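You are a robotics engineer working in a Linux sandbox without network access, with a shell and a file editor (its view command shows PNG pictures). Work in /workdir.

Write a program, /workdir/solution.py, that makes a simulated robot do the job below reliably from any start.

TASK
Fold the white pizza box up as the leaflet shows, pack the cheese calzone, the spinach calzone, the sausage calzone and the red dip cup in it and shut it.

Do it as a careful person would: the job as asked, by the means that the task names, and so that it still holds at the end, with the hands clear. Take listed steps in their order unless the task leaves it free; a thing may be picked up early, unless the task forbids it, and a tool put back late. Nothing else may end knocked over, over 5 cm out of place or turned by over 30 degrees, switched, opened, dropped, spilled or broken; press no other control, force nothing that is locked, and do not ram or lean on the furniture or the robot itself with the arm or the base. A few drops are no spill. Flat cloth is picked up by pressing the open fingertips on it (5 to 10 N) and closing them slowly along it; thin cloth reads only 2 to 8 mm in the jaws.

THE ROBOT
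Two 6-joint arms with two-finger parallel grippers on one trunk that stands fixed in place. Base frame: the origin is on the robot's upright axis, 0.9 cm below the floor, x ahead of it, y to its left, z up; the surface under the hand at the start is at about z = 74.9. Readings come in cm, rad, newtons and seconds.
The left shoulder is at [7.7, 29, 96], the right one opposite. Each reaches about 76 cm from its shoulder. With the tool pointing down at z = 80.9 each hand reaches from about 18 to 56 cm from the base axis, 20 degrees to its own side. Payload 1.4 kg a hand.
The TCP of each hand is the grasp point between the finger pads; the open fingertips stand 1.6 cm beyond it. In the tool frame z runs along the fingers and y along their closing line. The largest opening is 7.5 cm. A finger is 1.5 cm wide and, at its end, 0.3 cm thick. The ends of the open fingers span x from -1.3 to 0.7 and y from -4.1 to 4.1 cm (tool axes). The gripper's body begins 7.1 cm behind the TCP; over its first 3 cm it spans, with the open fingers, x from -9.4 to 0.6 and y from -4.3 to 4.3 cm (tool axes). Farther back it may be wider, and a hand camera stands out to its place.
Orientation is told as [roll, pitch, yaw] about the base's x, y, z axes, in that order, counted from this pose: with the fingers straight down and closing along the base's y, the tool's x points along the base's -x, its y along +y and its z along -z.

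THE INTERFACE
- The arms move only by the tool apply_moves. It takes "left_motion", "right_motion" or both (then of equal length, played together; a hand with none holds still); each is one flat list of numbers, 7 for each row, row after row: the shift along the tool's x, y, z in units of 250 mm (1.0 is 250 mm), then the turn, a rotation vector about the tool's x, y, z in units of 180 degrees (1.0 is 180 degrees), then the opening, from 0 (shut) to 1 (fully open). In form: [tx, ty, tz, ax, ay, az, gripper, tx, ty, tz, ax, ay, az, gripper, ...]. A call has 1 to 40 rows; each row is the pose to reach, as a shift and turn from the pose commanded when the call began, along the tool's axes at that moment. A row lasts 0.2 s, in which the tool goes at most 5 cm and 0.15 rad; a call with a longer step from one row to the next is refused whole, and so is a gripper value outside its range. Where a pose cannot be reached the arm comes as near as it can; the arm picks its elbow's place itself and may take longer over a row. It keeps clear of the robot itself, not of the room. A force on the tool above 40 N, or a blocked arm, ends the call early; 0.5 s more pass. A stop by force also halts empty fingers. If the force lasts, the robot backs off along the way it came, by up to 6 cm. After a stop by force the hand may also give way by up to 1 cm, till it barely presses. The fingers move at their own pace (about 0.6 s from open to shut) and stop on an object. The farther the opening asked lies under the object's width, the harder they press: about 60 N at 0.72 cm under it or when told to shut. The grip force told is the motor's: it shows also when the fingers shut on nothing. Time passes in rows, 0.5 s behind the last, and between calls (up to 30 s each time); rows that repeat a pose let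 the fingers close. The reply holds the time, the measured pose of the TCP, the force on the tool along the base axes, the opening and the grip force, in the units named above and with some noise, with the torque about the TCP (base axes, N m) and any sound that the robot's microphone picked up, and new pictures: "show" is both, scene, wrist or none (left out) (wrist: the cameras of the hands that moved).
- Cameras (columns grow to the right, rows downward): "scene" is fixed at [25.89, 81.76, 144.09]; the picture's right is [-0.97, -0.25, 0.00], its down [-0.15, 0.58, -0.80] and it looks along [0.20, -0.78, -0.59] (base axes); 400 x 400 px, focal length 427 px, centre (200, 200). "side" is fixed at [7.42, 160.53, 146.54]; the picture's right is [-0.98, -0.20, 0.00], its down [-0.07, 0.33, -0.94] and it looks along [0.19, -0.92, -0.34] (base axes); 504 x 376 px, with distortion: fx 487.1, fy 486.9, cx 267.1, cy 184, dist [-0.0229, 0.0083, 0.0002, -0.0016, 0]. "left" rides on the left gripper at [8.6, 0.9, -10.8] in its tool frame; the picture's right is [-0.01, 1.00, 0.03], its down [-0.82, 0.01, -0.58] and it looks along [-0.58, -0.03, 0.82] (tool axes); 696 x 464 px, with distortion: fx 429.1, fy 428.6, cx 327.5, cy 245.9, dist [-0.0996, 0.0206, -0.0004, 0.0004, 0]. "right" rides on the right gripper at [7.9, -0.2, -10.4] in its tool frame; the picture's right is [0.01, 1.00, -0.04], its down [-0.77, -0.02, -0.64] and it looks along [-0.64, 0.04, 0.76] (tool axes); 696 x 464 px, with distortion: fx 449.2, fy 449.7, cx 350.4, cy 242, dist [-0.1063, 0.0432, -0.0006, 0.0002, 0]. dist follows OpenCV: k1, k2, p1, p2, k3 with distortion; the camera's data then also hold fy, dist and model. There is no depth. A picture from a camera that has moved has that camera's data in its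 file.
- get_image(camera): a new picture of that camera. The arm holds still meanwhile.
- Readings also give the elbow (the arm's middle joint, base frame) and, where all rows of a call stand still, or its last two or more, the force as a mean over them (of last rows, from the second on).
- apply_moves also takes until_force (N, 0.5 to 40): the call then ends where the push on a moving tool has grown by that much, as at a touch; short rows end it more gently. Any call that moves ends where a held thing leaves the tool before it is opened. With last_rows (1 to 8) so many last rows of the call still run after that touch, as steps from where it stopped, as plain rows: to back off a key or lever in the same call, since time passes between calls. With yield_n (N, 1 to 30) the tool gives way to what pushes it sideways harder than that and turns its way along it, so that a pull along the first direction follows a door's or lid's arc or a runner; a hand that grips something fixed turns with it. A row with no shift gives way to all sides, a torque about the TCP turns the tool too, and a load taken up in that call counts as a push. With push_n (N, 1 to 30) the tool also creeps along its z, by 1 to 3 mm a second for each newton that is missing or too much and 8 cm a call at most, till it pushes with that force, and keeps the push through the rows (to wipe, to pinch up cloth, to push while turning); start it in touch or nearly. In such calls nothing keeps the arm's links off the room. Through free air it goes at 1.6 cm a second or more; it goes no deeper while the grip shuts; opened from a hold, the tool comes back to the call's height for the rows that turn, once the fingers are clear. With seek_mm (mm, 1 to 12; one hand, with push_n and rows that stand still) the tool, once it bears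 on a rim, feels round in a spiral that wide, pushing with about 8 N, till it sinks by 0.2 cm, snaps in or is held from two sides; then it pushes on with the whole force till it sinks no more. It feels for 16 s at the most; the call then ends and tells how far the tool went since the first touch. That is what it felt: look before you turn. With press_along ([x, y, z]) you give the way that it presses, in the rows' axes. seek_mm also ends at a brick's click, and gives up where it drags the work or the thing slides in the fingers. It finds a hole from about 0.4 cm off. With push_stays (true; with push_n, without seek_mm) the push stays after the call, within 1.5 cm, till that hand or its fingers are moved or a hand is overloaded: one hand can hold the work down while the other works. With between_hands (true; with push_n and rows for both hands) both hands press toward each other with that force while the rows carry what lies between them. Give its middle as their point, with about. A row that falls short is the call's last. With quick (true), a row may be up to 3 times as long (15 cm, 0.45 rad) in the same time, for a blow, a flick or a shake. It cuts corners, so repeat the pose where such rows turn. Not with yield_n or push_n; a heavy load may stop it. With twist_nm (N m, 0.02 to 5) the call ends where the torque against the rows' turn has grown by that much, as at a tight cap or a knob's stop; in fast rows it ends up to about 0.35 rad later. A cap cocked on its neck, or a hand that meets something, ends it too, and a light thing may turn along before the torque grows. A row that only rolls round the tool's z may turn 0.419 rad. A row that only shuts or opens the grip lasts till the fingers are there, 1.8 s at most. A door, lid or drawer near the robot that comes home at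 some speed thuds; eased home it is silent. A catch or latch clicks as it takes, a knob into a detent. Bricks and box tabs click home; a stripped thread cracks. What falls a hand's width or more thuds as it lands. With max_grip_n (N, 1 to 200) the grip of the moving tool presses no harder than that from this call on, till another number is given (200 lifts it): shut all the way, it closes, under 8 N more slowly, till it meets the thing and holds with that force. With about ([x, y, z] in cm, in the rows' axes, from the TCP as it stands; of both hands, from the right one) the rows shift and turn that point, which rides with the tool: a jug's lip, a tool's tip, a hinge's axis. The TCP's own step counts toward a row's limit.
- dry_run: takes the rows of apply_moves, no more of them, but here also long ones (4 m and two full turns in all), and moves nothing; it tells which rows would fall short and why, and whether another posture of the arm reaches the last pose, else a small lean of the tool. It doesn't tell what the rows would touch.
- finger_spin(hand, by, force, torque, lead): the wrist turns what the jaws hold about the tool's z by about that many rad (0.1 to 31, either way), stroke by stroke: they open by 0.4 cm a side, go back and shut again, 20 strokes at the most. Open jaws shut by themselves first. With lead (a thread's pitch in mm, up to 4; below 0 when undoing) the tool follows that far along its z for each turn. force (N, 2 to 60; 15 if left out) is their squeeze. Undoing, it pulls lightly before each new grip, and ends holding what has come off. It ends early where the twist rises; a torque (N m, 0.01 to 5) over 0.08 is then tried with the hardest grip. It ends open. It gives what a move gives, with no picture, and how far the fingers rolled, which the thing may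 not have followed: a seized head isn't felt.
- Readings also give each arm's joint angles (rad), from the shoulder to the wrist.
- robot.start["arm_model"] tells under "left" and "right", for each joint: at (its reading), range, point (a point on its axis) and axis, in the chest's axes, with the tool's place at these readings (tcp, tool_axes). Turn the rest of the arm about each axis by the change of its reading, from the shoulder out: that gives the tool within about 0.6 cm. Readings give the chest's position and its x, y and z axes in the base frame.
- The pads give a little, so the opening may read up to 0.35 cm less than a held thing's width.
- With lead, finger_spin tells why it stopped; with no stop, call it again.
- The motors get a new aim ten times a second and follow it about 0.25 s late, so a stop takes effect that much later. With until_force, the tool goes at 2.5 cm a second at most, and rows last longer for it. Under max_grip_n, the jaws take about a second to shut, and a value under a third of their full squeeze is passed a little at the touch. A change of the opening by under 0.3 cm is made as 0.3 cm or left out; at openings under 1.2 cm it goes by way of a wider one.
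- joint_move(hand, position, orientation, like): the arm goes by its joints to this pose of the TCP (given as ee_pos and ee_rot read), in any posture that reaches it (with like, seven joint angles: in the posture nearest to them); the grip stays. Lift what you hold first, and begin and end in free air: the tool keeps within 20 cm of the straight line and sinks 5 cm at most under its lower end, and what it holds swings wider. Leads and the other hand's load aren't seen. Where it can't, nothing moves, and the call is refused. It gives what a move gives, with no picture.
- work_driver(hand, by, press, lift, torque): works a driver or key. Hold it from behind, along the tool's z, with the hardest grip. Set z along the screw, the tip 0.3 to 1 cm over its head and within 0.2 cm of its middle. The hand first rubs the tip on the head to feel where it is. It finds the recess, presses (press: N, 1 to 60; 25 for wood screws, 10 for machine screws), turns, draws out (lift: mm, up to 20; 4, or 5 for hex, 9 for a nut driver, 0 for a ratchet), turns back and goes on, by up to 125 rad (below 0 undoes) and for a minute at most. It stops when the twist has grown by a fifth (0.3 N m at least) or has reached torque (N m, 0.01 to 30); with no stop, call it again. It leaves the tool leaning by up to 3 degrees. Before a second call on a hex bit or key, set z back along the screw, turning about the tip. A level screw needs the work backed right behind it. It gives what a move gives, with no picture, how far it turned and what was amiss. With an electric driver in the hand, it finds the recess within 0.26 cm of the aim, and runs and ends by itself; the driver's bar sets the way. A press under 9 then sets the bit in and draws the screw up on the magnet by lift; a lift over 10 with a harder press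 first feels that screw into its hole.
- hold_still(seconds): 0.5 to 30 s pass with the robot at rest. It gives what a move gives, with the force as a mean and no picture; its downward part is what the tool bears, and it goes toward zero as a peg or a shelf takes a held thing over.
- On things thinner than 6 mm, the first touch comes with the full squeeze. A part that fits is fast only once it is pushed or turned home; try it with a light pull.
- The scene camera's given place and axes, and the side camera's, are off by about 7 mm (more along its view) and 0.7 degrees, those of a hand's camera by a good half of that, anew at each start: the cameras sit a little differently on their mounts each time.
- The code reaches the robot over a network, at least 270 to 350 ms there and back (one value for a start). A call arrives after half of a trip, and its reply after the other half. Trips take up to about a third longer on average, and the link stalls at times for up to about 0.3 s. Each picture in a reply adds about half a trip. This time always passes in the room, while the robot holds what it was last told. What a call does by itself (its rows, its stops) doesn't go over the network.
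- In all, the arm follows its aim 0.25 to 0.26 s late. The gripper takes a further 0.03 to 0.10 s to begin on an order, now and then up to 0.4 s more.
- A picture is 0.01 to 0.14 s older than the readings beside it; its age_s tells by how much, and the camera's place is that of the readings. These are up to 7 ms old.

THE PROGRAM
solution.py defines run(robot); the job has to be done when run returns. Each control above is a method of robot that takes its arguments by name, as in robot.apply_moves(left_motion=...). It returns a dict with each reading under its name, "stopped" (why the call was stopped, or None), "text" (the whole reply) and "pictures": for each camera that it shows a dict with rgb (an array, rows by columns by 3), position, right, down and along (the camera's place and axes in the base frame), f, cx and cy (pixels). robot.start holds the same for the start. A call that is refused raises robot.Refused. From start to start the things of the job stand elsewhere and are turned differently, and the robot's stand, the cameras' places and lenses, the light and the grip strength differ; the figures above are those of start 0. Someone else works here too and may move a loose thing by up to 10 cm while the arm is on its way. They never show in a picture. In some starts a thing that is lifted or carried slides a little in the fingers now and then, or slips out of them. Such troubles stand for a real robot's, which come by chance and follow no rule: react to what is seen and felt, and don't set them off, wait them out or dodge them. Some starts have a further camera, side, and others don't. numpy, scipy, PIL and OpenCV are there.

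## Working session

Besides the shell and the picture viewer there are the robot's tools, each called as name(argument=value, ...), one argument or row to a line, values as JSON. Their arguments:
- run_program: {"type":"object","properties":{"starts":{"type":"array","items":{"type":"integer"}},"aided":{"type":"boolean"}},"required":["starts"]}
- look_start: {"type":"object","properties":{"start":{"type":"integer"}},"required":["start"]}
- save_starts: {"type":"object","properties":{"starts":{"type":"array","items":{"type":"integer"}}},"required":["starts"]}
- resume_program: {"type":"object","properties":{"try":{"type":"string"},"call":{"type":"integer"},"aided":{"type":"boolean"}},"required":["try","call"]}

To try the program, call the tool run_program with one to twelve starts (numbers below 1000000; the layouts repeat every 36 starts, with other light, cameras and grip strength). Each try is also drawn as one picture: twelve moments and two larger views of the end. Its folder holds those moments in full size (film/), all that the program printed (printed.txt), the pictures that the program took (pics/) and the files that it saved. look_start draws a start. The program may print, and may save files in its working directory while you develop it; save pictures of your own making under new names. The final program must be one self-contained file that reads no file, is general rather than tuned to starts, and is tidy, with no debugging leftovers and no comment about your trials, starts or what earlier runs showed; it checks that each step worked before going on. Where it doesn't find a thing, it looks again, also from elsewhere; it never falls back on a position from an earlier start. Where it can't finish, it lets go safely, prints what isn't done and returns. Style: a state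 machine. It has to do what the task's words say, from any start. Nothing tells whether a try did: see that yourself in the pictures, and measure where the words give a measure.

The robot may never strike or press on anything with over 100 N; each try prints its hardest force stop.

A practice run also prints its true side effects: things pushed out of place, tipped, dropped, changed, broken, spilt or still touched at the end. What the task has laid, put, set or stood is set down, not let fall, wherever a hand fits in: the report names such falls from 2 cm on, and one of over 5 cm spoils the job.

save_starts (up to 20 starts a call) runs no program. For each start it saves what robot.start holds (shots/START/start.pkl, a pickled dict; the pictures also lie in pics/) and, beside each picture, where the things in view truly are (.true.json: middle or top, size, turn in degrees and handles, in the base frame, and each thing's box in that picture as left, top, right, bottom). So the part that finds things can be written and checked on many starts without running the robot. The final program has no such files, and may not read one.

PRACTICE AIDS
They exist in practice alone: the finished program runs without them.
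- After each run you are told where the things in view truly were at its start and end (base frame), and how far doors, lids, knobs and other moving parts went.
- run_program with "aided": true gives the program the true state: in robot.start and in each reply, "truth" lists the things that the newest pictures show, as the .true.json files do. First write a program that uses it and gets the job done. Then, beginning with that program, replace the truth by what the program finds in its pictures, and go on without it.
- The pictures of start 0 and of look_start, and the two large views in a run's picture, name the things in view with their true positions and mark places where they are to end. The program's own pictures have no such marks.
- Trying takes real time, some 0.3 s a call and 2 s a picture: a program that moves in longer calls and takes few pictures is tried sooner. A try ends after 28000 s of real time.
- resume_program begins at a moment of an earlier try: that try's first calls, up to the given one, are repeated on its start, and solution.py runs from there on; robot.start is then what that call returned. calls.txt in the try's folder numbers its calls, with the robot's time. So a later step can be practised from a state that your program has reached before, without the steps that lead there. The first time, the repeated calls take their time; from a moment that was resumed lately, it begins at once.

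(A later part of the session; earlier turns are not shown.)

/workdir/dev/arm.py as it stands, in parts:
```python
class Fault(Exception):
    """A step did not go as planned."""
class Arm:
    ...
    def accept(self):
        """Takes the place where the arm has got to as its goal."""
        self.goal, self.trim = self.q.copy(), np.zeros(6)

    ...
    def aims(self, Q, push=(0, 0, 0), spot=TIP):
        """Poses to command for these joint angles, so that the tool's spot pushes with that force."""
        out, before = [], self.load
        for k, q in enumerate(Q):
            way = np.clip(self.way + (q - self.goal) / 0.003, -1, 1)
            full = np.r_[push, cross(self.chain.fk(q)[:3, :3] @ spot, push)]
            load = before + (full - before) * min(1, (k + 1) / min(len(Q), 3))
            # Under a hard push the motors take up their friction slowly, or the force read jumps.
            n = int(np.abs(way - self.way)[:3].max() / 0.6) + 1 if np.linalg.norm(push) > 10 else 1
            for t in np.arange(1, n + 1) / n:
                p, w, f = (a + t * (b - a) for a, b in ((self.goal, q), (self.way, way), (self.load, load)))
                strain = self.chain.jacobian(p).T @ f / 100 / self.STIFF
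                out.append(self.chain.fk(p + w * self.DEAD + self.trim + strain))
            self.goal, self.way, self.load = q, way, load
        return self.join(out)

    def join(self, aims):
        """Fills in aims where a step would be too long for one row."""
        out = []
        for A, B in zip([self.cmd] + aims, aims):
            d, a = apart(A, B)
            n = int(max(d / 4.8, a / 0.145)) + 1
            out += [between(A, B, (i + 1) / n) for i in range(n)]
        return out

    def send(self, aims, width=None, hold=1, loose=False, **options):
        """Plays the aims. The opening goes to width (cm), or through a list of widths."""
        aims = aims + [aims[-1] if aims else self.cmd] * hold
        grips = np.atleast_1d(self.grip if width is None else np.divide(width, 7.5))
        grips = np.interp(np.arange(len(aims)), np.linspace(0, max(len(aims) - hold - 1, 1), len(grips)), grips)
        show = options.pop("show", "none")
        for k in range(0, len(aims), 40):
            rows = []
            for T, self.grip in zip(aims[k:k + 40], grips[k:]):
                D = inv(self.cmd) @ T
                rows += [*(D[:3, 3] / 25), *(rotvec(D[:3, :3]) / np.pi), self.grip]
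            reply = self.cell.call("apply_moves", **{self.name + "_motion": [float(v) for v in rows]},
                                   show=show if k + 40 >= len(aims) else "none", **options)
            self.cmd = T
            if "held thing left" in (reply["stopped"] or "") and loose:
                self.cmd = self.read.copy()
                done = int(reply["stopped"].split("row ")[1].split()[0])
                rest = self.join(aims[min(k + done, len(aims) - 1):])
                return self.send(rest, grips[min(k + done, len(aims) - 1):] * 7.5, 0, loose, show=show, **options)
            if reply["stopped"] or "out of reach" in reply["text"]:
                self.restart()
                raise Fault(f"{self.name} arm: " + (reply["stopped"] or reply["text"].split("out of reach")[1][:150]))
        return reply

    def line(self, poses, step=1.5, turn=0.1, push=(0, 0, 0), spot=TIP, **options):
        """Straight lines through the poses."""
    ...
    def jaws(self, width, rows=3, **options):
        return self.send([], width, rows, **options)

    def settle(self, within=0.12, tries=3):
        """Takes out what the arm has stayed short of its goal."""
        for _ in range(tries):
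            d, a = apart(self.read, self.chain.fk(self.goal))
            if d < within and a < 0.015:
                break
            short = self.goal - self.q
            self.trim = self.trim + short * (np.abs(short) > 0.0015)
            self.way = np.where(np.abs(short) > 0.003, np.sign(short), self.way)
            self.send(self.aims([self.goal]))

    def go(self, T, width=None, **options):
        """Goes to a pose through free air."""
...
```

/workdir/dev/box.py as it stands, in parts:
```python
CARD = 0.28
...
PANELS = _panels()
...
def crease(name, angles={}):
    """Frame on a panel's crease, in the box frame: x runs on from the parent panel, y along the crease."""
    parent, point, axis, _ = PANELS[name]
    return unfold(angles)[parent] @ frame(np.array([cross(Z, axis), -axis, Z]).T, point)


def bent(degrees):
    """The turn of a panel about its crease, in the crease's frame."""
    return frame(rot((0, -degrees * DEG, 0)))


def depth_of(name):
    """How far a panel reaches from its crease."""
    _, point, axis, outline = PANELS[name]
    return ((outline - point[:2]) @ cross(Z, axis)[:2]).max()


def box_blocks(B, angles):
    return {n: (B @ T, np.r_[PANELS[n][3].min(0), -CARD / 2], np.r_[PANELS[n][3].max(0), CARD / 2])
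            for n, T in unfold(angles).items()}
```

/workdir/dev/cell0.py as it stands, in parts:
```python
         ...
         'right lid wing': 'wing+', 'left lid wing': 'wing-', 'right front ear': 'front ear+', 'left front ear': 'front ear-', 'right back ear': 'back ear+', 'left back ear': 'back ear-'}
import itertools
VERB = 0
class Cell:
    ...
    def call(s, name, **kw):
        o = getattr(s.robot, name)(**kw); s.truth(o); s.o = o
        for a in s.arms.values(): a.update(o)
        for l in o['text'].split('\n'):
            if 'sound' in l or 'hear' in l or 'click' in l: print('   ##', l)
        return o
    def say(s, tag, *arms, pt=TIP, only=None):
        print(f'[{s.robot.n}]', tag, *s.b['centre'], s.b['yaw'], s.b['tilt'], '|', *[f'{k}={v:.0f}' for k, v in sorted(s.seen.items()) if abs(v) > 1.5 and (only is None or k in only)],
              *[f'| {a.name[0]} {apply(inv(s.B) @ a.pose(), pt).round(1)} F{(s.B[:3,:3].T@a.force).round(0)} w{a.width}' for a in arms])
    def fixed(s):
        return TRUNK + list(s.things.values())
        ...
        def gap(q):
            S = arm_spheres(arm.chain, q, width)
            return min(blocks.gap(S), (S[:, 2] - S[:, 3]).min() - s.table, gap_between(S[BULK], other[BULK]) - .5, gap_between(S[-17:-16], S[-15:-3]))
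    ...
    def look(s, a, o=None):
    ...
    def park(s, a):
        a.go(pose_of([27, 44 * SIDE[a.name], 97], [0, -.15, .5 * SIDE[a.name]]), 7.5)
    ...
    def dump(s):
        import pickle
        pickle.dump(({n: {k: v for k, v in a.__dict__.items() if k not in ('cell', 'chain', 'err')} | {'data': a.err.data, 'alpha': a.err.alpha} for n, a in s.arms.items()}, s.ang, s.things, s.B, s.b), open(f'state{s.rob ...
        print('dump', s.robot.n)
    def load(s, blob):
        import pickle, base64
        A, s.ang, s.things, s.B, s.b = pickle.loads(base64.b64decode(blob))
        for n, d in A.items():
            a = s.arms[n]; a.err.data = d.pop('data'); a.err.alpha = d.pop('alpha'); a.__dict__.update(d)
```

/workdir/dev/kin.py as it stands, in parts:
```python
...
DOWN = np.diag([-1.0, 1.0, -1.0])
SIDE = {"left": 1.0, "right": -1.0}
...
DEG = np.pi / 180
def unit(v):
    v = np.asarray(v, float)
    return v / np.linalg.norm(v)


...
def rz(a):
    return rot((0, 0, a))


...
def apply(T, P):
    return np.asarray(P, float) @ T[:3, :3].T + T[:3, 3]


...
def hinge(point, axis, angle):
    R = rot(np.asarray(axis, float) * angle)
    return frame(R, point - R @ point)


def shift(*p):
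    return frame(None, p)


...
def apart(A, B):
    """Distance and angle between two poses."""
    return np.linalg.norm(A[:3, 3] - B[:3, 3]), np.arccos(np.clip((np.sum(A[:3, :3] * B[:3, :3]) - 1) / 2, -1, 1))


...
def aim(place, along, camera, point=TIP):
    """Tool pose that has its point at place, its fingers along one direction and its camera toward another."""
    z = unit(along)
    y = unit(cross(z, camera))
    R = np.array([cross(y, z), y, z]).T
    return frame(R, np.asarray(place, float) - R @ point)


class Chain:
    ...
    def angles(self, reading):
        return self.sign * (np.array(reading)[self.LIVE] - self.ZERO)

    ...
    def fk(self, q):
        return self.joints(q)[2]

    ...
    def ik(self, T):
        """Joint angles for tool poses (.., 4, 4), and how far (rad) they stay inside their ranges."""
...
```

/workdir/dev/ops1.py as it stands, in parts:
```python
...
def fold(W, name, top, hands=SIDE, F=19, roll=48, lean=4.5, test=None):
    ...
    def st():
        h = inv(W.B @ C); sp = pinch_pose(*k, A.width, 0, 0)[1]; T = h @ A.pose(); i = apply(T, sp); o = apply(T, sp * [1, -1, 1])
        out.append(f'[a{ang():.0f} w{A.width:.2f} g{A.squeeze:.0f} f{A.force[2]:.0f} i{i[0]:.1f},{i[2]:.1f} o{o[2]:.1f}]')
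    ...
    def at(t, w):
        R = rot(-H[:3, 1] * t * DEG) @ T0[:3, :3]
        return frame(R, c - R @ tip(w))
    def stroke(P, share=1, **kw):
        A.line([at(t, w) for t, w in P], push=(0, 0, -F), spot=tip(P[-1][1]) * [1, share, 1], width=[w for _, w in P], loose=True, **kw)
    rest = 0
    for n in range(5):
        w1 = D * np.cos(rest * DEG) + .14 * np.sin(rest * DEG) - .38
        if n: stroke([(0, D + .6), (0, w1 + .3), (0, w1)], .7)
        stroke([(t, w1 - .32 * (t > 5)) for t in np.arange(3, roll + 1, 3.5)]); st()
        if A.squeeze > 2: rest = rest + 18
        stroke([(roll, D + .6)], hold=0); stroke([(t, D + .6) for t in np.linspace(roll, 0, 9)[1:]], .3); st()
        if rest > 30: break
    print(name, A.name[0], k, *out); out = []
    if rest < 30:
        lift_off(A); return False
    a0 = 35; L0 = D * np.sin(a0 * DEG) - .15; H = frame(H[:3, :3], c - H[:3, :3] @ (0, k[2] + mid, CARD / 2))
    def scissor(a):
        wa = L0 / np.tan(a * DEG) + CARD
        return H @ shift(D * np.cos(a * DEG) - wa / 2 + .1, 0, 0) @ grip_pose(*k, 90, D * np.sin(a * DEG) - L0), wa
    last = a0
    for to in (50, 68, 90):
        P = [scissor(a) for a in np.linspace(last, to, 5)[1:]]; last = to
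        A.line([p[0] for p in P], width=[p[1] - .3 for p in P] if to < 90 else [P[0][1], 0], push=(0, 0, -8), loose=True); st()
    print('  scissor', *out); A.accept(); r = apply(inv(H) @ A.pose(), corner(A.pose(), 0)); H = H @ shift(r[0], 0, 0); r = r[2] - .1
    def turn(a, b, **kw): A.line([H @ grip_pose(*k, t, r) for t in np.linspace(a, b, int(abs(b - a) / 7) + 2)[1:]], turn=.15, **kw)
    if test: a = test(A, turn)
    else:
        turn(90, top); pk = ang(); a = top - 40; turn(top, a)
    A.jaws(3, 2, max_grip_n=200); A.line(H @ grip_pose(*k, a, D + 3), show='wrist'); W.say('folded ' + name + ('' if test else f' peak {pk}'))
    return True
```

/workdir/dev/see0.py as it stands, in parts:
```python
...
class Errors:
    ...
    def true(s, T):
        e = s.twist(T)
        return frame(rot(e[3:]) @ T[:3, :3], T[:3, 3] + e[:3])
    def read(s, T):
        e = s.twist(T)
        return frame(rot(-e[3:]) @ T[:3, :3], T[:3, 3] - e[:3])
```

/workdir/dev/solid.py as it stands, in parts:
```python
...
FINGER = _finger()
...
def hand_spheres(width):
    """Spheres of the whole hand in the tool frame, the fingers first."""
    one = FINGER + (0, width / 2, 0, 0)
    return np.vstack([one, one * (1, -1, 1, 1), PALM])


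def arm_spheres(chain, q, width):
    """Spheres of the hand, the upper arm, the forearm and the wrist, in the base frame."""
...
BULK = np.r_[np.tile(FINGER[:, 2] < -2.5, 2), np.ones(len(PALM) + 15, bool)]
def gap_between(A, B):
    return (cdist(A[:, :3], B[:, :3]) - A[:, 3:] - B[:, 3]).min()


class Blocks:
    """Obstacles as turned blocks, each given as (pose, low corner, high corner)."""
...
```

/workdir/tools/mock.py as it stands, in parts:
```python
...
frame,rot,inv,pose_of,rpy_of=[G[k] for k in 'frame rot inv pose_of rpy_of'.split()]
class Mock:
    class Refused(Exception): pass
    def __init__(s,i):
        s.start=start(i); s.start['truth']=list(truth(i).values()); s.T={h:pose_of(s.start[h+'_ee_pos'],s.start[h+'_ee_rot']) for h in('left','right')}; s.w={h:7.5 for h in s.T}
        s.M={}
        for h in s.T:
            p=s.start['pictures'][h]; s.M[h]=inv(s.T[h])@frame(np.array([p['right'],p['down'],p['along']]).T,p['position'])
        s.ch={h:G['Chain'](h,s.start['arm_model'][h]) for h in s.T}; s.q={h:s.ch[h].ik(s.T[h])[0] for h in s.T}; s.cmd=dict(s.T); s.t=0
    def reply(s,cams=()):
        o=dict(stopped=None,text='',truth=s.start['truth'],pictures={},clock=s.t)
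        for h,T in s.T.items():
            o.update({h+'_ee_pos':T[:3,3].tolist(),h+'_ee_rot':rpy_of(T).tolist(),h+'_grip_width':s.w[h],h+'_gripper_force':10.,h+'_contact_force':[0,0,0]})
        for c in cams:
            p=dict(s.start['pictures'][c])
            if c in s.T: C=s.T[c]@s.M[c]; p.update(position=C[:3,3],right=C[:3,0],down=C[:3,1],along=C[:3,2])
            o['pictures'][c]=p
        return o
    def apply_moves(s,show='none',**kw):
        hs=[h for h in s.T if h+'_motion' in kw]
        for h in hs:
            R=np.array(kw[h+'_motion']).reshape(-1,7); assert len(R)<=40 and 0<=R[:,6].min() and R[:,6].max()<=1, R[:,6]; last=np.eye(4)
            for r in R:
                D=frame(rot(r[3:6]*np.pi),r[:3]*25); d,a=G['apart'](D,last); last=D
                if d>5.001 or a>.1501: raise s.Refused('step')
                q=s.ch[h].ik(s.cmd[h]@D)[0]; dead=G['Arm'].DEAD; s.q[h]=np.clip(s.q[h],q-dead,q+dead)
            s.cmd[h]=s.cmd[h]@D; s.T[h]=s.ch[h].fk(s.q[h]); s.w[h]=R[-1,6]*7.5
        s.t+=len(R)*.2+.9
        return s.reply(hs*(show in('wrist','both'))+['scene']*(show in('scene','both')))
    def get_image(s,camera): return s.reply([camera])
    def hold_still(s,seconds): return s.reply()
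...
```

run_program(
  starts=[17],
  aided=true,
)

```text
start 17: the program ran to its end; ended at 204 s after 84 calls; force stops 1, the hardest at 41 N; side effects: none; picture: runs/028_start17/film.png
truly, at the start (base frame, cm): white pizza box middle [43.9, 6.2, 75.1], turned -168.0 degrees; cheese calzone middle [25.9, 32.6, 76.0], turned -116.0 degrees; white pizza box inside top [43.9, 6.0, 75.2], turned -168.0 degrees; spinach calzone middle [46.2, 42.5, 76.0], turned 97.0 degrees; sausage calzone middle [65.9, -33.4, 76.0], turned -55.0 degrees; red dip cup middle [38.4, -35.6, 76.2], turned -74.0 degrees; white pizza box right back ear middle [34.1, -9.4, 75.1], turned to 0.0 degrees (shut 90.0, open 0.0); white pizza box front wall middle [41.1, 19.2, 75.1], turned to -0.0 degrees (shut 90.0, open 0.0); white pizza box right front ear middle [28.6, 16.5, 75.1], turned to -0.0 degrees (shut 90.0, open 0.0); white pizza box wall top middle [40.4, 22.2, 75.1], turned to -0.0 degrees (shut 90.0, open 0.0); white pizza box inner wall middle [39.8, 25.0, 75.1], turned to 0.0 degrees (shut 90.0, open 0.0); white pizza box right side middle [31.3, 3.5, 75.1], turned to 0.0 degrees (shut 90.0, open 0.0); white pizza box right lid wing middle [37.8, -22.2, 75.1], turned to 0.0 degrees (shut 90.0, open 0.0); white pizza box back wall middle [46.6, -6.8, 75.1], turned to -0.0 degrees (shut 90.0, open 0.0); white pizza box left front ear middle [53.6, 21.8, 75.1], turned to -0.0 degrees (shut 90.0, open 0.0); white pizza box lid middle [49.3, -19.3, 75.1], turned to 0.0 degrees (shut 90.0, open 0.0)
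truly, at the end (base frame, cm): white pizza box middle [37.2, 7.1, 75.1], turned -163.0 degrees; cheese calzone middle [25.9, 32.6, 76.0], turned -116.0 degrees; white pizza box inside top [37.2, 7.0, 75.2], turned -163.0 degrees; spinach calzone middle [46.2, 42.5, 76.0], turned 97.0 degrees; sausage calzone middle [65.9, -33.4, 76.0], turned -55.0 degrees; red dip cup middle [38.4, -35.6, 76.2], turned -74.0 degrees; white pizza box right side middle [25.8, 3.6, 77.1], turned to 48.9 degrees (shut 90.0, open 0.0); white pizza box right front ear middle [21.9, 16.3, 77.1], turned to 0.3 degrees (shut 90.0, open 0.0); white pizza box right back ear middle [29.7, -9.0, 77.1], turned to 0.1 degrees (shut 90.0, open 0.0); white pizza box front wall middle [33.3, 19.9, 75.1], turned to 0.1 degrees (shut 90.0, open 0.0); white pizza box back wall middle [41.1, -5.6, 75.1], turned to 0.0 degrees (shut 90.0, open 0.0); white pizza box wall top middle [32.4, 22.7, 75.1], turned to -0.0 degrees (shut 90.0, open 0.0); white pizza box inner wall middle [31.5, 25.5, 75.1], turned to -0.0 degrees (shut 90.0, open 0.0); white pizza box left side middle [49.4, 10.9, 75.1], turned to 0.0 degrees (shut 90.0, open 0.0); white pizza box right lid wing middle [33.7, -21.7, 75.1], turned to 0.1 degrees (shut 90.0, open 0.0); white pizza box left front ear middle [45.5, 23.6, 75.1], turned to 0.0 degrees (shut 90.0, open 0.0)
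truly, parts that move: white pizza box right back ear turns from 90 (shut) to 0 (open) degrees: 0 at the start, 0 to 0.1 on the way, 0.1 at the end; white pizza box front wall turns from 90 (shut) to 0 (open) degrees: -0 at the start, -0 to 0.3 on the way, 0.1 at the end; white pizza box right front ear turns from 90 (shut) to 0 (open) degrees: -0 at the start, -0 to 0.3 on the way, 0.3 at the end; white pizza box wall top turns from 90 (shut) to 0 (open) degrees: -0 at the start, -0 to -0 on the way, -0 at the end; white pizza box inner wall turns from 90 (shut) to 0 (open) degrees: 0 at the start, 0 to 0 on the way, -0 at the end; white pizza box right side turns from 90 (shut) to 0 (open) degrees: 0 at the start, 0 to 87.5 on the way, 48.9 at the end; white pizza box right lid wing turns from 90 (shut) to 0 (open) degrees: 0 at the start, 0 to 0.1 on the way, 0.1 at the end; white pizza box back wall turns from 90 (shut) to 0 (open) degrees: -0 at the start, -0 to 0.1 on the way, 0 at the end
side+ l (30, -1, -3) [a0 w5.10 g7 f25 i0.4,-0.4 o-0.6] [a49 w4.86 g16 f24 i-0.3,0.8 o4.5] [a16 w5.94 g0 f18 i0.2,0.0 o-0.3] [a67 w4.53 g14 f24 i-0.5,0.9 o4.4] [a30 w5.94 g1 f19 i-0.1,-0.0 o-0.3]
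22 left arm: stopped in row 2 (left hand): the force on the tool passed its limit a
side+ l (30, -1, 0) [a33 w5.10 g7 f30 i-1.2,-0.6 o-0.8] [a78 w4.59 g0 f24 i-1.2,0.7 o4.2] [a39 w5.88 g0 f22 i-1.2,-0.2 o-0.5] [a80 w4.47 g0 f24 i-1.2,0.7 o4.1] [a41 w5.94 g0 f22 i-1.3,-0.1 o-0.4] [a81 w4.47 g0 f24 i-1.3,0.7 o4.2] [a43 w5.85 g0 f23 i-1.3,-0.1 o-0.4] [a81 w4.47 g0 f24 i-1.3,0.7 o4.2] [a44 w5.94 g0 f24 i-1.5,-0.1 o-0.3] [a78 w4.62 g0 f24 i-1.3,0.7 o4.4] [a44 w5.88 g0 f23 i-1.7,-0.1 o-0.3]
side+ l (30, -1, 0) [a44 w5.07 g6 f28 i-1.2,-0.5 o-0.7] [a85 w4.56 g0 f26 i-1.7,0.4 o3.9] [a46 w5.94 g0 f22 i-1.3,-0.1 o-0.4] [a86 w4.47 g0 f24 i-1.8,0.4 o3.8] [a47 w5.85 g0 f22 i-1.4,-0.0 o-0.3] [a86 w4.53 g0 f25 i-1.8,0.4 o3.9] [a48 w5.91 g0 f24 i-1.5,-0.0 o-0.3] [a86 w4.56 g0 f24 i-1.8,0.5 o4.0] [a48 w5.91 g0 f24 i-1.6,-0.0 o-0.3] [a88 w4.47 g0 f24 i-1.8,0.5 o4.0] [a49 w5.91 g0 f23 i-1.6,0.0 o-0.2]
dump 84
calls 84 cpu 1.6
```

```bash
cd /workdir && python3 - <<'E'
s=open('dev/ops1.py').read()
s=s.replace("""    last = a0
    for to in (50, 68, 90):
        P = [scissor(a) for a in np.linspace(last, to, 5)[1:]]; last = to""","""    last = a0; A.line([at(0, D + .6)] * 3, push=(0, 0, -3), hold=0); A.line([scissor(a0)[0]] * 2, push=(0, 0, -3), width=[D + .6, scissor(a0)[1]]); st()
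    for to in (50, 68, 90):
        P = [scissor(a) for a in np.linspace(last, to, 6)[1:]]; last = to""")
s=s.replace("else [P[0][1], 0], push=(0, 0, -8), loose=True)","else [P[0][1], 0], push=(0, 0, -4), loose=True)")
s=s.replace("if A.squeeze > 2: rest = rest + 18","if A.squeeze > 2 or n: rest = rest + 18")
open('dev/ops1.py','w').write(s)
E
./mk kin cam box solid see0 arm cell0 ops1 e5
```

```text
(no output)
```

run_program(
  starts=[17],
  aided=true,
)

```text
start 17: the program ran to its end; ended at 312 s after 113 calls; force stops 1, the hardest at 40 N; side effects: none; picture: runs/029_start17/film.png
truly, at the start (base frame, cm): white pizza box middle [43.9, 6.2, 75.1], turned -168.0 degrees; cheese calzone middle [25.9, 32.6, 76.0], turned -116.0 degrees; white pizza box inside top [43.9, 6.0, 75.2], turned -168.0 degrees; spinach calzone middle [46.2, 42.5, 76.0], turned 97.0 degrees; sausage calzone middle [65.9, -33.4, 76.0], turned -55.0 degrees; red dip cup middle [38.4, -35.6, 76.2], turned -74.0 degrees; white pizza box right back ear middle [34.1, -9.4, 75.1], turned to 0.0 degrees (shut 90.0, open 0.0); white pizza box front wall middle [41.1, 19.2, 75.1], turned to -0.0 degrees (shut 90.0, open 0.0); white pizza box right front ear middle [28.6, 16.5, 75.1], turned to -0.0 degrees (shut 90.0, open 0.0); white pizza box wall top middle [40.4, 22.2, 75.1], turned to -0.0 degrees (shut 90.0, open 0.0); white pizza box inner wall middle [39.8, 25.0, 75.1], turned to 0.0 degrees (shut 90.0, open 0.0); white pizza box right side middle [31.3, 3.5, 75.1], turned to 0.0 degrees (shut 90.0, open 0.0); white pizza box right lid wing middle [37.8, -22.2, 75.1], turned to 0.0 degrees (shut 90.0, open 0.0); white pizza box back wall middle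 [46.6, -6.8, 75.1], turned to -0.0 degrees (shut 90.0, open 0.0); white pizza box left front ear middle [53.6, 21.8, 75.1], turned to -0.0 degrees (shut 90.0, open 0.0); white pizza box lid middle [49.3, -19.3, 75.1], turned to 0.0 degrees (shut 90.0, open 0.0)
truly, at the end (base frame, cm): white pizza box middle [47.5, 6.4, 75.1], turned -169.0 degrees; cheese calzone middle [25.9, 32.6, 76.0], turned -116.0 degrees; white pizza box inside top [47.5, 6.2, 75.2], turned -169.0 degrees; spinach calzone middle [46.2, 42.5, 76.0], turned 97.0 degrees; sausage calzone middle [69.0, -34.0, 76.0], turned -83.0 degrees; red dip cup middle [38.4, -35.6, 76.2], turned -74.0 degrees; white pizza box right side middle [37.1, 4.4, 77.7], turned to 81.8 degrees (shut 90.0, open 0.0); white pizza box right front ear middle [34.6, 17.4, 77.7], turned to -1.0 degrees (shut 90.0, open 0.0); white pizza box front wall middle [45.0, 19.5, 75.1], turned to -0.0 degrees (shut 90.0, open 0.0); white pizza box wall top middle [44.4, 22.4, 75.1], turned to 0.1 degrees (shut 90.0, open 0.0); white pizza box right back ear middle [39.6, -8.6, 77.7], turned to -0.9 degrees (shut 90.0, open 0.0); white pizza box inner wall middle [43.9, 25.3, 75.1], turned to 0.0 degrees (shut 90.0, open 0.0); white pizza box back wall middle [50.0, -6.7, 75.1], turned to 0.0 degrees (shut 90.0, open 0.0); white pizza box left side middle [60.1, 8.8, 75.1], turned to 0.5 degrees (shut 90.0, open 0.0); white pizza box left front ear middle [57.6, 21.8, 75.1], turned to 0.7 degrees (shut 90.0, open 0.0); white pizza box left back ear middle [62.5, -4.2, 75.1], turned to 0.4 degrees (shut 90.0, open 0.0)
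truly, parts that move: white pizza box right back ear turns from 90 (shut) to 0 (open) degrees: 0 at the start, -5.2 to 0.1 on the way, -0.9 at the end; white pizza box front wall turns from 90 (shut) to 0 (open) degrees: -0 at the start, -0 to 1.7 on the way, -0 at the end; white pizza box right front ear turns from 90 (shut) to 0 (open) degrees: -0 at the start, -5.1 to 0.2 on the way, -1 at the end; white pizza box wall top turns from 90 (shut) to 0 (open) degrees: -0 at the start, -0 to 0.2 on the way, 0.1 at the end; white pizza box inner wall turns from 90 (shut) to 0 (open) degrees: 0 at the start, 0 to 0 on the way, 0 at the end; white pizza box right side turns from 90 (shut) to 0 (open) degrees: 0 at the start, 0 to 137.9 on the way, 81.8 at the end; white pizza box right lid wing turns from 90 (shut) to 0 (open) degrees: 0 at the start, 0 to 0 on the way, 0 at the end; white pizza box back wall turns from 90 (shut) to 0 (open) degrees: -0 at the start, -2.2 to 0.4 on the way, 0 at the end
15 left arm: stopped in row 6 (left hand): the force on the tool passed its limit a
side+ l (30, -1, -3) [a0 w5.22 g14 f30 i0.3,-0.4 o-0.6] [a50 w4.83 g10 f26 i-0.4,0.8 o4.5] [a15 w5.91 g0 f20 i0.2,-0.0 o-0.3] [a66 w4.68 g20 f25 i-0.5,0.8 o4.3] [a28 w5.88 g0 f20 i0.0,-0.0 o-0.3]
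  scissor [a30 w4.47 g5 f11 i-0.2,0.2 o0.1] [a48 w2.37 g7 f1 i0.9,1.5 o1.4] [a58 w1.23 g12 f4 i1.5,2.8 o2.7] [a86 w0.24 g20 f16 i0.2,3.4 o3.3]
  ==> 90 0 peak 87.4 rest 45.8
  ==> 90 30 peak 86.5 rest 49.8
  ==> 110 0 peak 106.4 rest 55.7
  ==> 125 0 peak 122.4 rest 67.6
57 left arm: the way is out of its range [-0.28  1.29  0.91  1.56  0.87  1.06]
side+ l (30, -1, -3) [a64 w5.07 g6 f24 i-1.2,0.1 o-0.1] [a97 w4.59 g0 f23 i-2.1,0.9 o4.3] [a12 w6.12 g13 f21 i-0.6,0.3 o0.1] [a64 w4.77 g13 f21 i-0.2,1.0 o4.7] [a40 w5.91 g0 f23 i0.3,0.4 o0.3] [a83 w4.26 g0 f22 i-0.4,0.9 o4.2] [a48 w5.88 g0 f24 i0.3,0.3 o0.3]
  scissor [a48 w4.44 g0 f6 i0.7,0.4 o0.3] [a63 w2.28 g1 f-3 i0.7,0.8 o0.7] [a79 w1.02 g2 f-1 i0.7,1.2 o1.2] [a90 w0.21 g44 f1 i0.7,1.3 o1.3]
  ==> 90 0 peak 90.1 rest 47.8
  ==> 90 30 peak 86.1 rest 47.8
  ==> 110 0 peak 105.5 rest 51.3
  ==> 125 0 peak 122.0 rest 66.8
  ==> 140 0 peak 137.6 rest 78.7
  ==> 140 30 peak 137.6 rest 86.5
[113] folded side+ 47.5 6.4 75.1 -169.0 0 | side+=82
dump 113
calls 113 cpu 1.7
```

```bash
cd /workdir && cat > dev/ops2.py <<'E'
def upright(fore, flip):
    """Tool orientation in a crease's frame: closing across the crease, leaning along it."""
    return aim((0, 0, 0), (0, np.tan(fore * DEG), -1), (0, flip, 0))[:3, :3]


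def corner(R, y=0.0):
    return np.array([.55 if R[2, 0] < 0 else -.35, y, 1.45])


def placed(R, place, y=0.0):
    return frame(R, place - R @ corner(R, y))


STANCES = [(t, rot(rz(a * DEG) @ Y * t * DEG) @ rz(s * DEG) @ DOWN)
           for t in (0, 15, 30, 42) for a in range(0, 360, 45 if t else 360) for s in range(0, 360, 45)]
SHUT = hand_spheres(0)[:2 * len(FINGER)]


def overhang(R, way):
    """How far the shut fingers stand out in this level direction beyond their tip."""
    P = SHUT[:, :3] @ R.T
    up, ahead = P[:, 2] - P[:, 2].min(), P @ way + SHUT[:, 3]
    return ahead[up < 3].max() - ahead[up < .4].max()


def touching(T, block, away, S=SHUT):
    """The tool pose moved away until its fingers just touch the block."""
    s = np.arange(-.5, 7, .05); P = apply(T, S[:, :3])
    gaps = Blocks([block]).gaps(np.c_[(P + s[:, None, None] * away).reshape(-1, 3), np.tile(S[:, 3], len(s))]).reshape(len(s), -1).min(1)
    hit = np.nonzero(gaps < 0)[0]
    return shift(*away * (s[hit[-1]] if len(hit) else 0)) @ T


def family(name):
    return [n for n in PANELS if n == name or PANELS[n][0] and PANELS[n][0] in family_(name)]


def family_(name):
    out = [name]
    for n, p in PANELS.items():
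        if p[0] in out: out.append(n)
    return out


def ranked(W, options, width, skip=(), hands=SIDE):
    """Yields (score, arm, index) for options [(cost, poses in the box frame)], the best first."""
    P = W.B @ np.array([o[1] for o in options]); cost = np.array([o[0] for o in options]); heap = []
    blocks = Blocks(W.fixed() + [b for n, b in box_blocks(W.B, W.ang).items() if n not in skip])
    for h in hands:
        Q, room = W.arms[h].chain.ik(P); room = np.where(np.abs(np.diff(Q, axis=1)).max((1, 2), initial=0) < 2, room.min(1), -1)
        heap += [(cost[i] - min(room[i] / .35, 1), h, i, False, Q[i]) for i in np.nonzero(room > .06)[0]]
    heapq.heapify(heap)
    while heap and heap[0][0] < 0:
        v, h, i, done, Q = heapq.heappop(heap)
        if done: yield -v, W.arms[h], i, Q; continue
        S = np.vstack([arm_spheres(W.arms[h].chain, q, width)[BULK] for q in Q])
        heapq.heappush(heap, (max(v, cost[i] - min((blocks.gap(S) - 1) / 2, ((S[:, 2] - S[:, 3]).min() - W.table - .4) / 1.2)), h, i, True, Q))


def pair(W, options, width, skip, spots, hands=SIDE):
    """Best worker option together with a stance for the other hand on one of the spots."""
    holds = [(t * .005, [placed(R, np.r_[p, z]) for z in (CARD / 2, 6)]) for p in spots for t, R in STANCES]
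    lists = {}; best = (0,); count = {h: 0 for h in SIDE}
    for v, A, i, Q in ranked(W, options, width, skip, hands):
        if v <= best[0]: break
        count[A.name] += 1
        if count[A.name] > 25: continue
        Hd = A.other
        if Hd.name not in lists: lists[Hd.name] = [(u, j, np.vstack([arm_spheres(Hd.chain, q, 0)[BULK] for q in q2[:1]])) for u, _, j, q2 in itertools.islice(ranked(W, holds, 0, (), [Hd.name]), 250)]
        S = np.vstack([arm_spheres(A.chain, q, width)[BULK] for q in Q])
        for u, j, s in lists[Hd.name]:
            if u <= best[0]: break
            t = min(u, v, (gap_between(s, S) - 2) / 3)
            if t > best[0]: best = (t, A, i, holds[j][1][0])
    if not best[0]: raise Fault('no pair')
    return best


def away(W, A):
    if A.q[0] * SIDE[A.name] < 0.2: W.park(A)


def press(A, T, F, w=0):
    A.go(shift(0, 0, 3) @ T, w); A.line([shift(0, 0, 1) @ T, T, shift(0, 0, -.4) @ T], step=.8)
    A.accept(); A.send(A.aims([A.goal] * 3, (0, 0, -F)))


def lift_off(A, up=5):
    A.accept(); A.line([A.pose()] * 2 + [shift(0, 0, up) @ A.pose()])


def drag(W, goal):
    G = inv(W.B) @ goal; opts = []
    for p, s in itertools.product(((0, 0), (0, 8), (0, 16), (5, 5), (0, -6)), range(0, 360, 45)):
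        T = placed(rz(s * DEG) @ DOWN, np.r_[p, CARD / 2]); opts.append((0, [shift(0, 0, 4) @ T, T, G @ T]))
    v, A, i, _ = next(ranked(W, opts, 7.5)); away(W, A.other); T = opts[i][1][1]
    press(A, W.B @ T, 10, 7.5); A.line(goal @ inv(W.B) @ A.pose(), step=1, turn=.05, push=(0, 0, -10))
    for _ in range(2):
        A.line(goal @ inv(W.B) @ W.B @ inv(W.B) @ W.B @ A.chain.fk(A.goal) if 0 else goal @ inv(W.B) @ A.err.true(A.chain.fk(A.goal)), step=1, turn=.05, push=(0, 0, -10))
    lift_off(A); W.say('dragged')


def middle(name):
    """Where the middle of a panel lies along its crease."""
    o = PANELS[name][3]; y = apply(inv(crease(name)), np.c_[o, np.zeros(len(o))])[:, 1]
    return (y.min() + y.max()) / 2 + (1.5 * np.sign(y.sum()) if 'wing' in name else 0)


def pinch(W, name, F=13, roll=46, lean=4.5, hands=SIDE):
    C = crease(name, W.ang); D = depth_of(name) - (.28 if name == 'inner' else 0); inside = 1.3; w = D + inside + .8
    def pose(fore, flip, u, w, x, t, z=CARD / 2):
        U = upright(fore, flip); R = rot((0, -t * DEG, 0)) @ U; spot = corner(R, -np.sign(U[0, 1]) * (w / 2 + .1))
        return frame(R, (x, u + middle(name), z) - R @ spot), spot
    keys = list(itertools.product(range(-40, 41, 10), (1, -1), (0,) if name == 'inner' else (0, -3, 3), (roll, roll - 10)))
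    opts = [(abs(k[0]) * .005 + (roll - k[3]) * .03, [C @ pose(*k[:3], w, -inside, -lean, 6)[0]] + [C @ pose(*k[:3], D, 0, t)[0] for t in (-lean, k[3] / 2, k[3])]) for k in keys]
    try: v, A, i, _ = next(ranked(W, opts, 6, family_(name), hands))
    except StopIteration: raise Fault('no pinch')
    k, roll = keys[i][:3], keys[i][3]; away(W, A.other)
    ang = lambda: W.ang[name] + (W.ang['rim'] if name == 'inner' else 0); out = []
    def st():
        sp = pose(*k, A.width, 0, 0)[1]; i = apply(inv(W.B @ C) @ A.pose(), sp)
        out.append(f'[a{ang():.0f} w{A.width:.2f} g{A.squeeze:.0f} f{A.force[2]:.0f} i{i[0]:.1f},{i[2]:.1f}]')
    W.look(A, A.go(W.B @ C @ pose(*k, 7.5, -4, -lean, 6)[0], 7.5, show='wrist')); H = W.B @ C
    T, spot = pose(*k, w, -inside, -lean)
    A.line(H @ shift(0, 0, 2.5) @ T, width=w); A.settle(); W.look(A); H = W.B @ C
    A.line([H @ shift(0, 0, 1) @ T, H @ T, H @ shift(0, 0, -.4) @ T], step=.8)
    A.accept(); A.send(A.aims([A.goal] * 3, (0, 0, -F), spot * [1, -.1, 1]))
    A.accept(); A.send(A.aims([A.goal] * 2, (0, 0, -F), spot * [1, .6, 1]))
    A.jaws(D - .3, 1); st(); A.accept()
    spot = pose(*k, A.width, 0, 0)[1]; T0 = A.pose(); c = apply(T0, spot); ts = np.linspace(0, roll, 15)[1:]
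    try: A.line([hinge(c, -H[:3, 1], t * DEG) @ T0 for t in ts], push=(0, 0, -F), spot=spot, width=[D - .3 - .32 * (t > 5) for t in ts]); st()
    except Fault as e: out.append(str(e)[:70])
    A.accept(); A.line([shift(0, 0, 1.2) @ A.pose()] * 2, width=7.5); A.line(shift(0, 0, 5) @ A.pose())
    print(f'[{W.robot.n}] pinch', name, A.name[0], keys[i], round(v, 1), *out, 'rest', ang())
    return ang() > 9


def contact(R, name, angles, u, depth=1.7, S=SHUT, y=0.0):
    """Pose of the tool (box frame) whose fingers touch the panel's outer face, and the way that it pushes."""
    P = crease(name, angles) @ bent(angles[name]); D = depth_of(name) - (.28 if name == 'inner' else 0)
    place, out = apply(P, (D - depth, u, 0)), -P[:3, 2]; push = -out
    if 'ear' not in name and out[2] < 0:
        place[2] = max(.5, apply(P, (D, u, 0))[2] - depth); out = unit(out * (1, 1, 0))
    return touching(placed(R, place, y), box_blocks(np.eye(4), angles)[name], out, S), push, P[:3, 0]


def sweep(W, name, top, hold=5, hands=SIDE, Fh=13):
    ear = 'ear' in name; a0 = W.ang[name]; at = lambda a: {**W.ang, name: a}
    C = crease(name, W.ang)
    if ear: us = [middle(name) - 1.0 * np.sign(middle(name))]
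    else: us = [middle(name) + d for d in (0, -4, 4)]
    first = C[:3, 2] if ear else -C[:3, 0]; last = (C @ bent(top))[:3, 2]
    keys = [(t, R, u) for t, R in STANCES for u in us if ear and overhang(R, last) < .5 and overhang(R, first) < 1.7 or not ear and overhang(R, first) < .6]
    tips = {u: [apply(C @ bent(a), (depth_of(name) - (1.7 if a > 60 or ear else -1.5), u, -.5)) + (0, 0, z) for a, z in ((a0, 6), (a0, 0), (90, 0), (top, 0), (70, 6))] for u in us}
    opts = [(t * .004 + .25 * max(0, overhang(R, last if ear else first)), [placed(R, p) for p in tips[u]]) for t, R, u in keys]
    on = [(x, y) for x in (-6, 0, 6) for y in ((20, 26, 32) if PANELS[name][0] == 'lid' else (-6, 0, 6))]
    on = [p for p in on if (abs(apply(inv(C), np.r_[p, 0])[0]) > 9 if not ear else np.hypot(*(p - C[:2, 3])) > 10)]
    v, A, i, Th = pair(W, opts, 0, family_(name), on, hands); t, R, u = keys[i]
    away(W, A); press(A.other, W.B @ Th, Fh); b0 = W.B.copy(); B = W.B
    T, _, _ = contact(R, name, at(a0), u); T = B @ shift(*-first * 1.3) @ T
    A.go(shift(0, 0, 6) @ T, 0); A.line(T, step=1); A.settle(.2); out = []
    def along(a, b, load=1):
        aims = []
        for x in np.linspace(a, b, int(abs(b - a) / 6) + 2)[1:]:
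            T, push, radial = contact(R, name, at(x), u)
            F = push * load * max(0, x - max(a0, .55 * a)) * (.005 if ear else .025) - radial * (0 if ear else load * np.interp(x, (45, 80), (3, 0)))
            aims += A.aims(A.chain.ik(A.err.read(B @ T)[None])[0], B[:3, :3] @ F)
        A.send(aims[:0] + A.join(aims) if 0 else aims)
        out.append(f'{b:.0f}:{W.ang[name]:.0f}({apart(A.pose(), B @ T)[0]:.1f})')
    along(a0 - 1, 50); along(50, 90); along(90, top); A.settle(.15, keep=True); out.append(f'peak {W.ang[name]} par {W.ang[PANELS[name][0]]}')
    W.call('hold_still', seconds=hold); back = top * .5 - 5
    along(top, back, 0); A.line(shift(0, 0, 6) @ A.pose(), show='wrist'); lift_off(A.other, 7)
    print(f'[{W.robot.n}] sweep', name, A.name[0], t, round(v, 1), *out, 'rest', W.ang[name], W.ang[PANELS[name][0]], 'moved', np.round(apart(b0, W.B), 2))
E
python3 - <<'E'
s=open('/workdir/dev/arm.py').read()
s=s.replace("def settle(self, within=0.12, tries=3):","def settle(self, within=0.12, tries=3, keep=False):").replace("            self.send(self.aims([self.goal]))","            self.send(self.aims([self.goal], self.load[:3] * keep))")
# aims leaves the joining of long steps to send
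s=s.replace("        return self.join(out)\n","        return out\n").replace("        aims = aims + [aims[-1] if aims else self.cmd] * hold\n","        aims = self.join(aims + [aims[-1] if aims else self.cmd] * hold)\n").replace("rest = self.join(aims[min(k + done, len(aims) - 1):])","rest = aims[min(k + done, len(aims) - 1):]")
open('/workdir/dev/arm.py','w').write(s)
s=open('/workdir/dev/cell0.py').read()
s=s.replace("import itertools","import itertools, heapq")
open('/workdir/dev/cell0.py','w').write(s)
E
cat > dev/e9.py <<'E'
def calibrate(W):
    for A in (W.L, W.R):
        away(W, A.other)
        for h, spins in ((15, (0, 180)), (12, (90, 270)), (13, (45, 135, 225, 315))):
            opts = [(t * .01, [placed(rot(Y * -t * DEG) @ rz(s * DEG) @ DOWN, np.array([0, y, h]))]) for t in (0, 15) for s in spins for y in ((-8, -4) if A is W.L else (8, 14))]
            W.look(A, A.go(W.B @ opts[next(ranked(W, opts, 7.5, (), [A.name]))[2]][1][0], 7.5, show='wrist'))


def main(robot):
    W = Cell(robot)
    W.things['leaflet']=(frame(rz(.15),[78,8,75]),(-12,-22,0),(12,22,27))
    calibrate(W)
    drag(W, frame(rz(180 * DEG), [39, 6, W.B[2, 3]]))
    for name in ('side+', 'side-'):
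        for _ in range(3):
            if pinch(W, name) or MOCK: break
        if MOCK: W.ang[name] = 20
        sweep(W, name, 145)
        if MOCK: W.ang[name] = 80
    W.dump()
    for name in ('front ear+', 'front ear-', 'back ear+', 'back ear-'):
        sweep(W, name, 148)
        if MOCK: W.ang[name] = 85
    W.dump()
MOCK = False
E
python3 - <<'E'
s=open('/workdir/tools/mock.py').read()
s=s.replace("class Mock:","""G['MOCK']=True
def _truth(s,o,f=G['Cell'].truth):
    if s.B is None: f(s,o)
G['Cell'].truth=_truth; G['Cell'].look=lambda *a:None
_a=G['Arm'].aims; G['Arm'].aims=lambda s,Q,push=(0,0,0),spot=None:_a(s,Q)
_d=G.get('drag')
def _drag(W,goal): B=W.B; W.B=B; G['away'](W,W.L); G['away'](W,W.R); W.B=goal
if _d: G['drag']=_drag
class Mock:""")
open('/workdir/tools/mock.py','w').write(s)
E
./mk kin cam box solid see0 arm cell0 ops2 e9; time python3 tools/mock.py 17 | cut -c1-160
```

```text
Traceback (most recent call last):
  File "solution.py", line 949, in run
    main(r)
  File "solution.py", line 905, in main
    calibrate(W)
  File "solution.py", line 899, in calibrate
    W.look(A, A.go(W.B @ opts[next(ranked(W, opts, 7.5, (), [A.name]))[2]][1][0], 7.5, show='wrist'))
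StopIteration
calls 5 cpu 0.1
real	0m0.478s
user	0m0.550s
sys	0m0.060s
```

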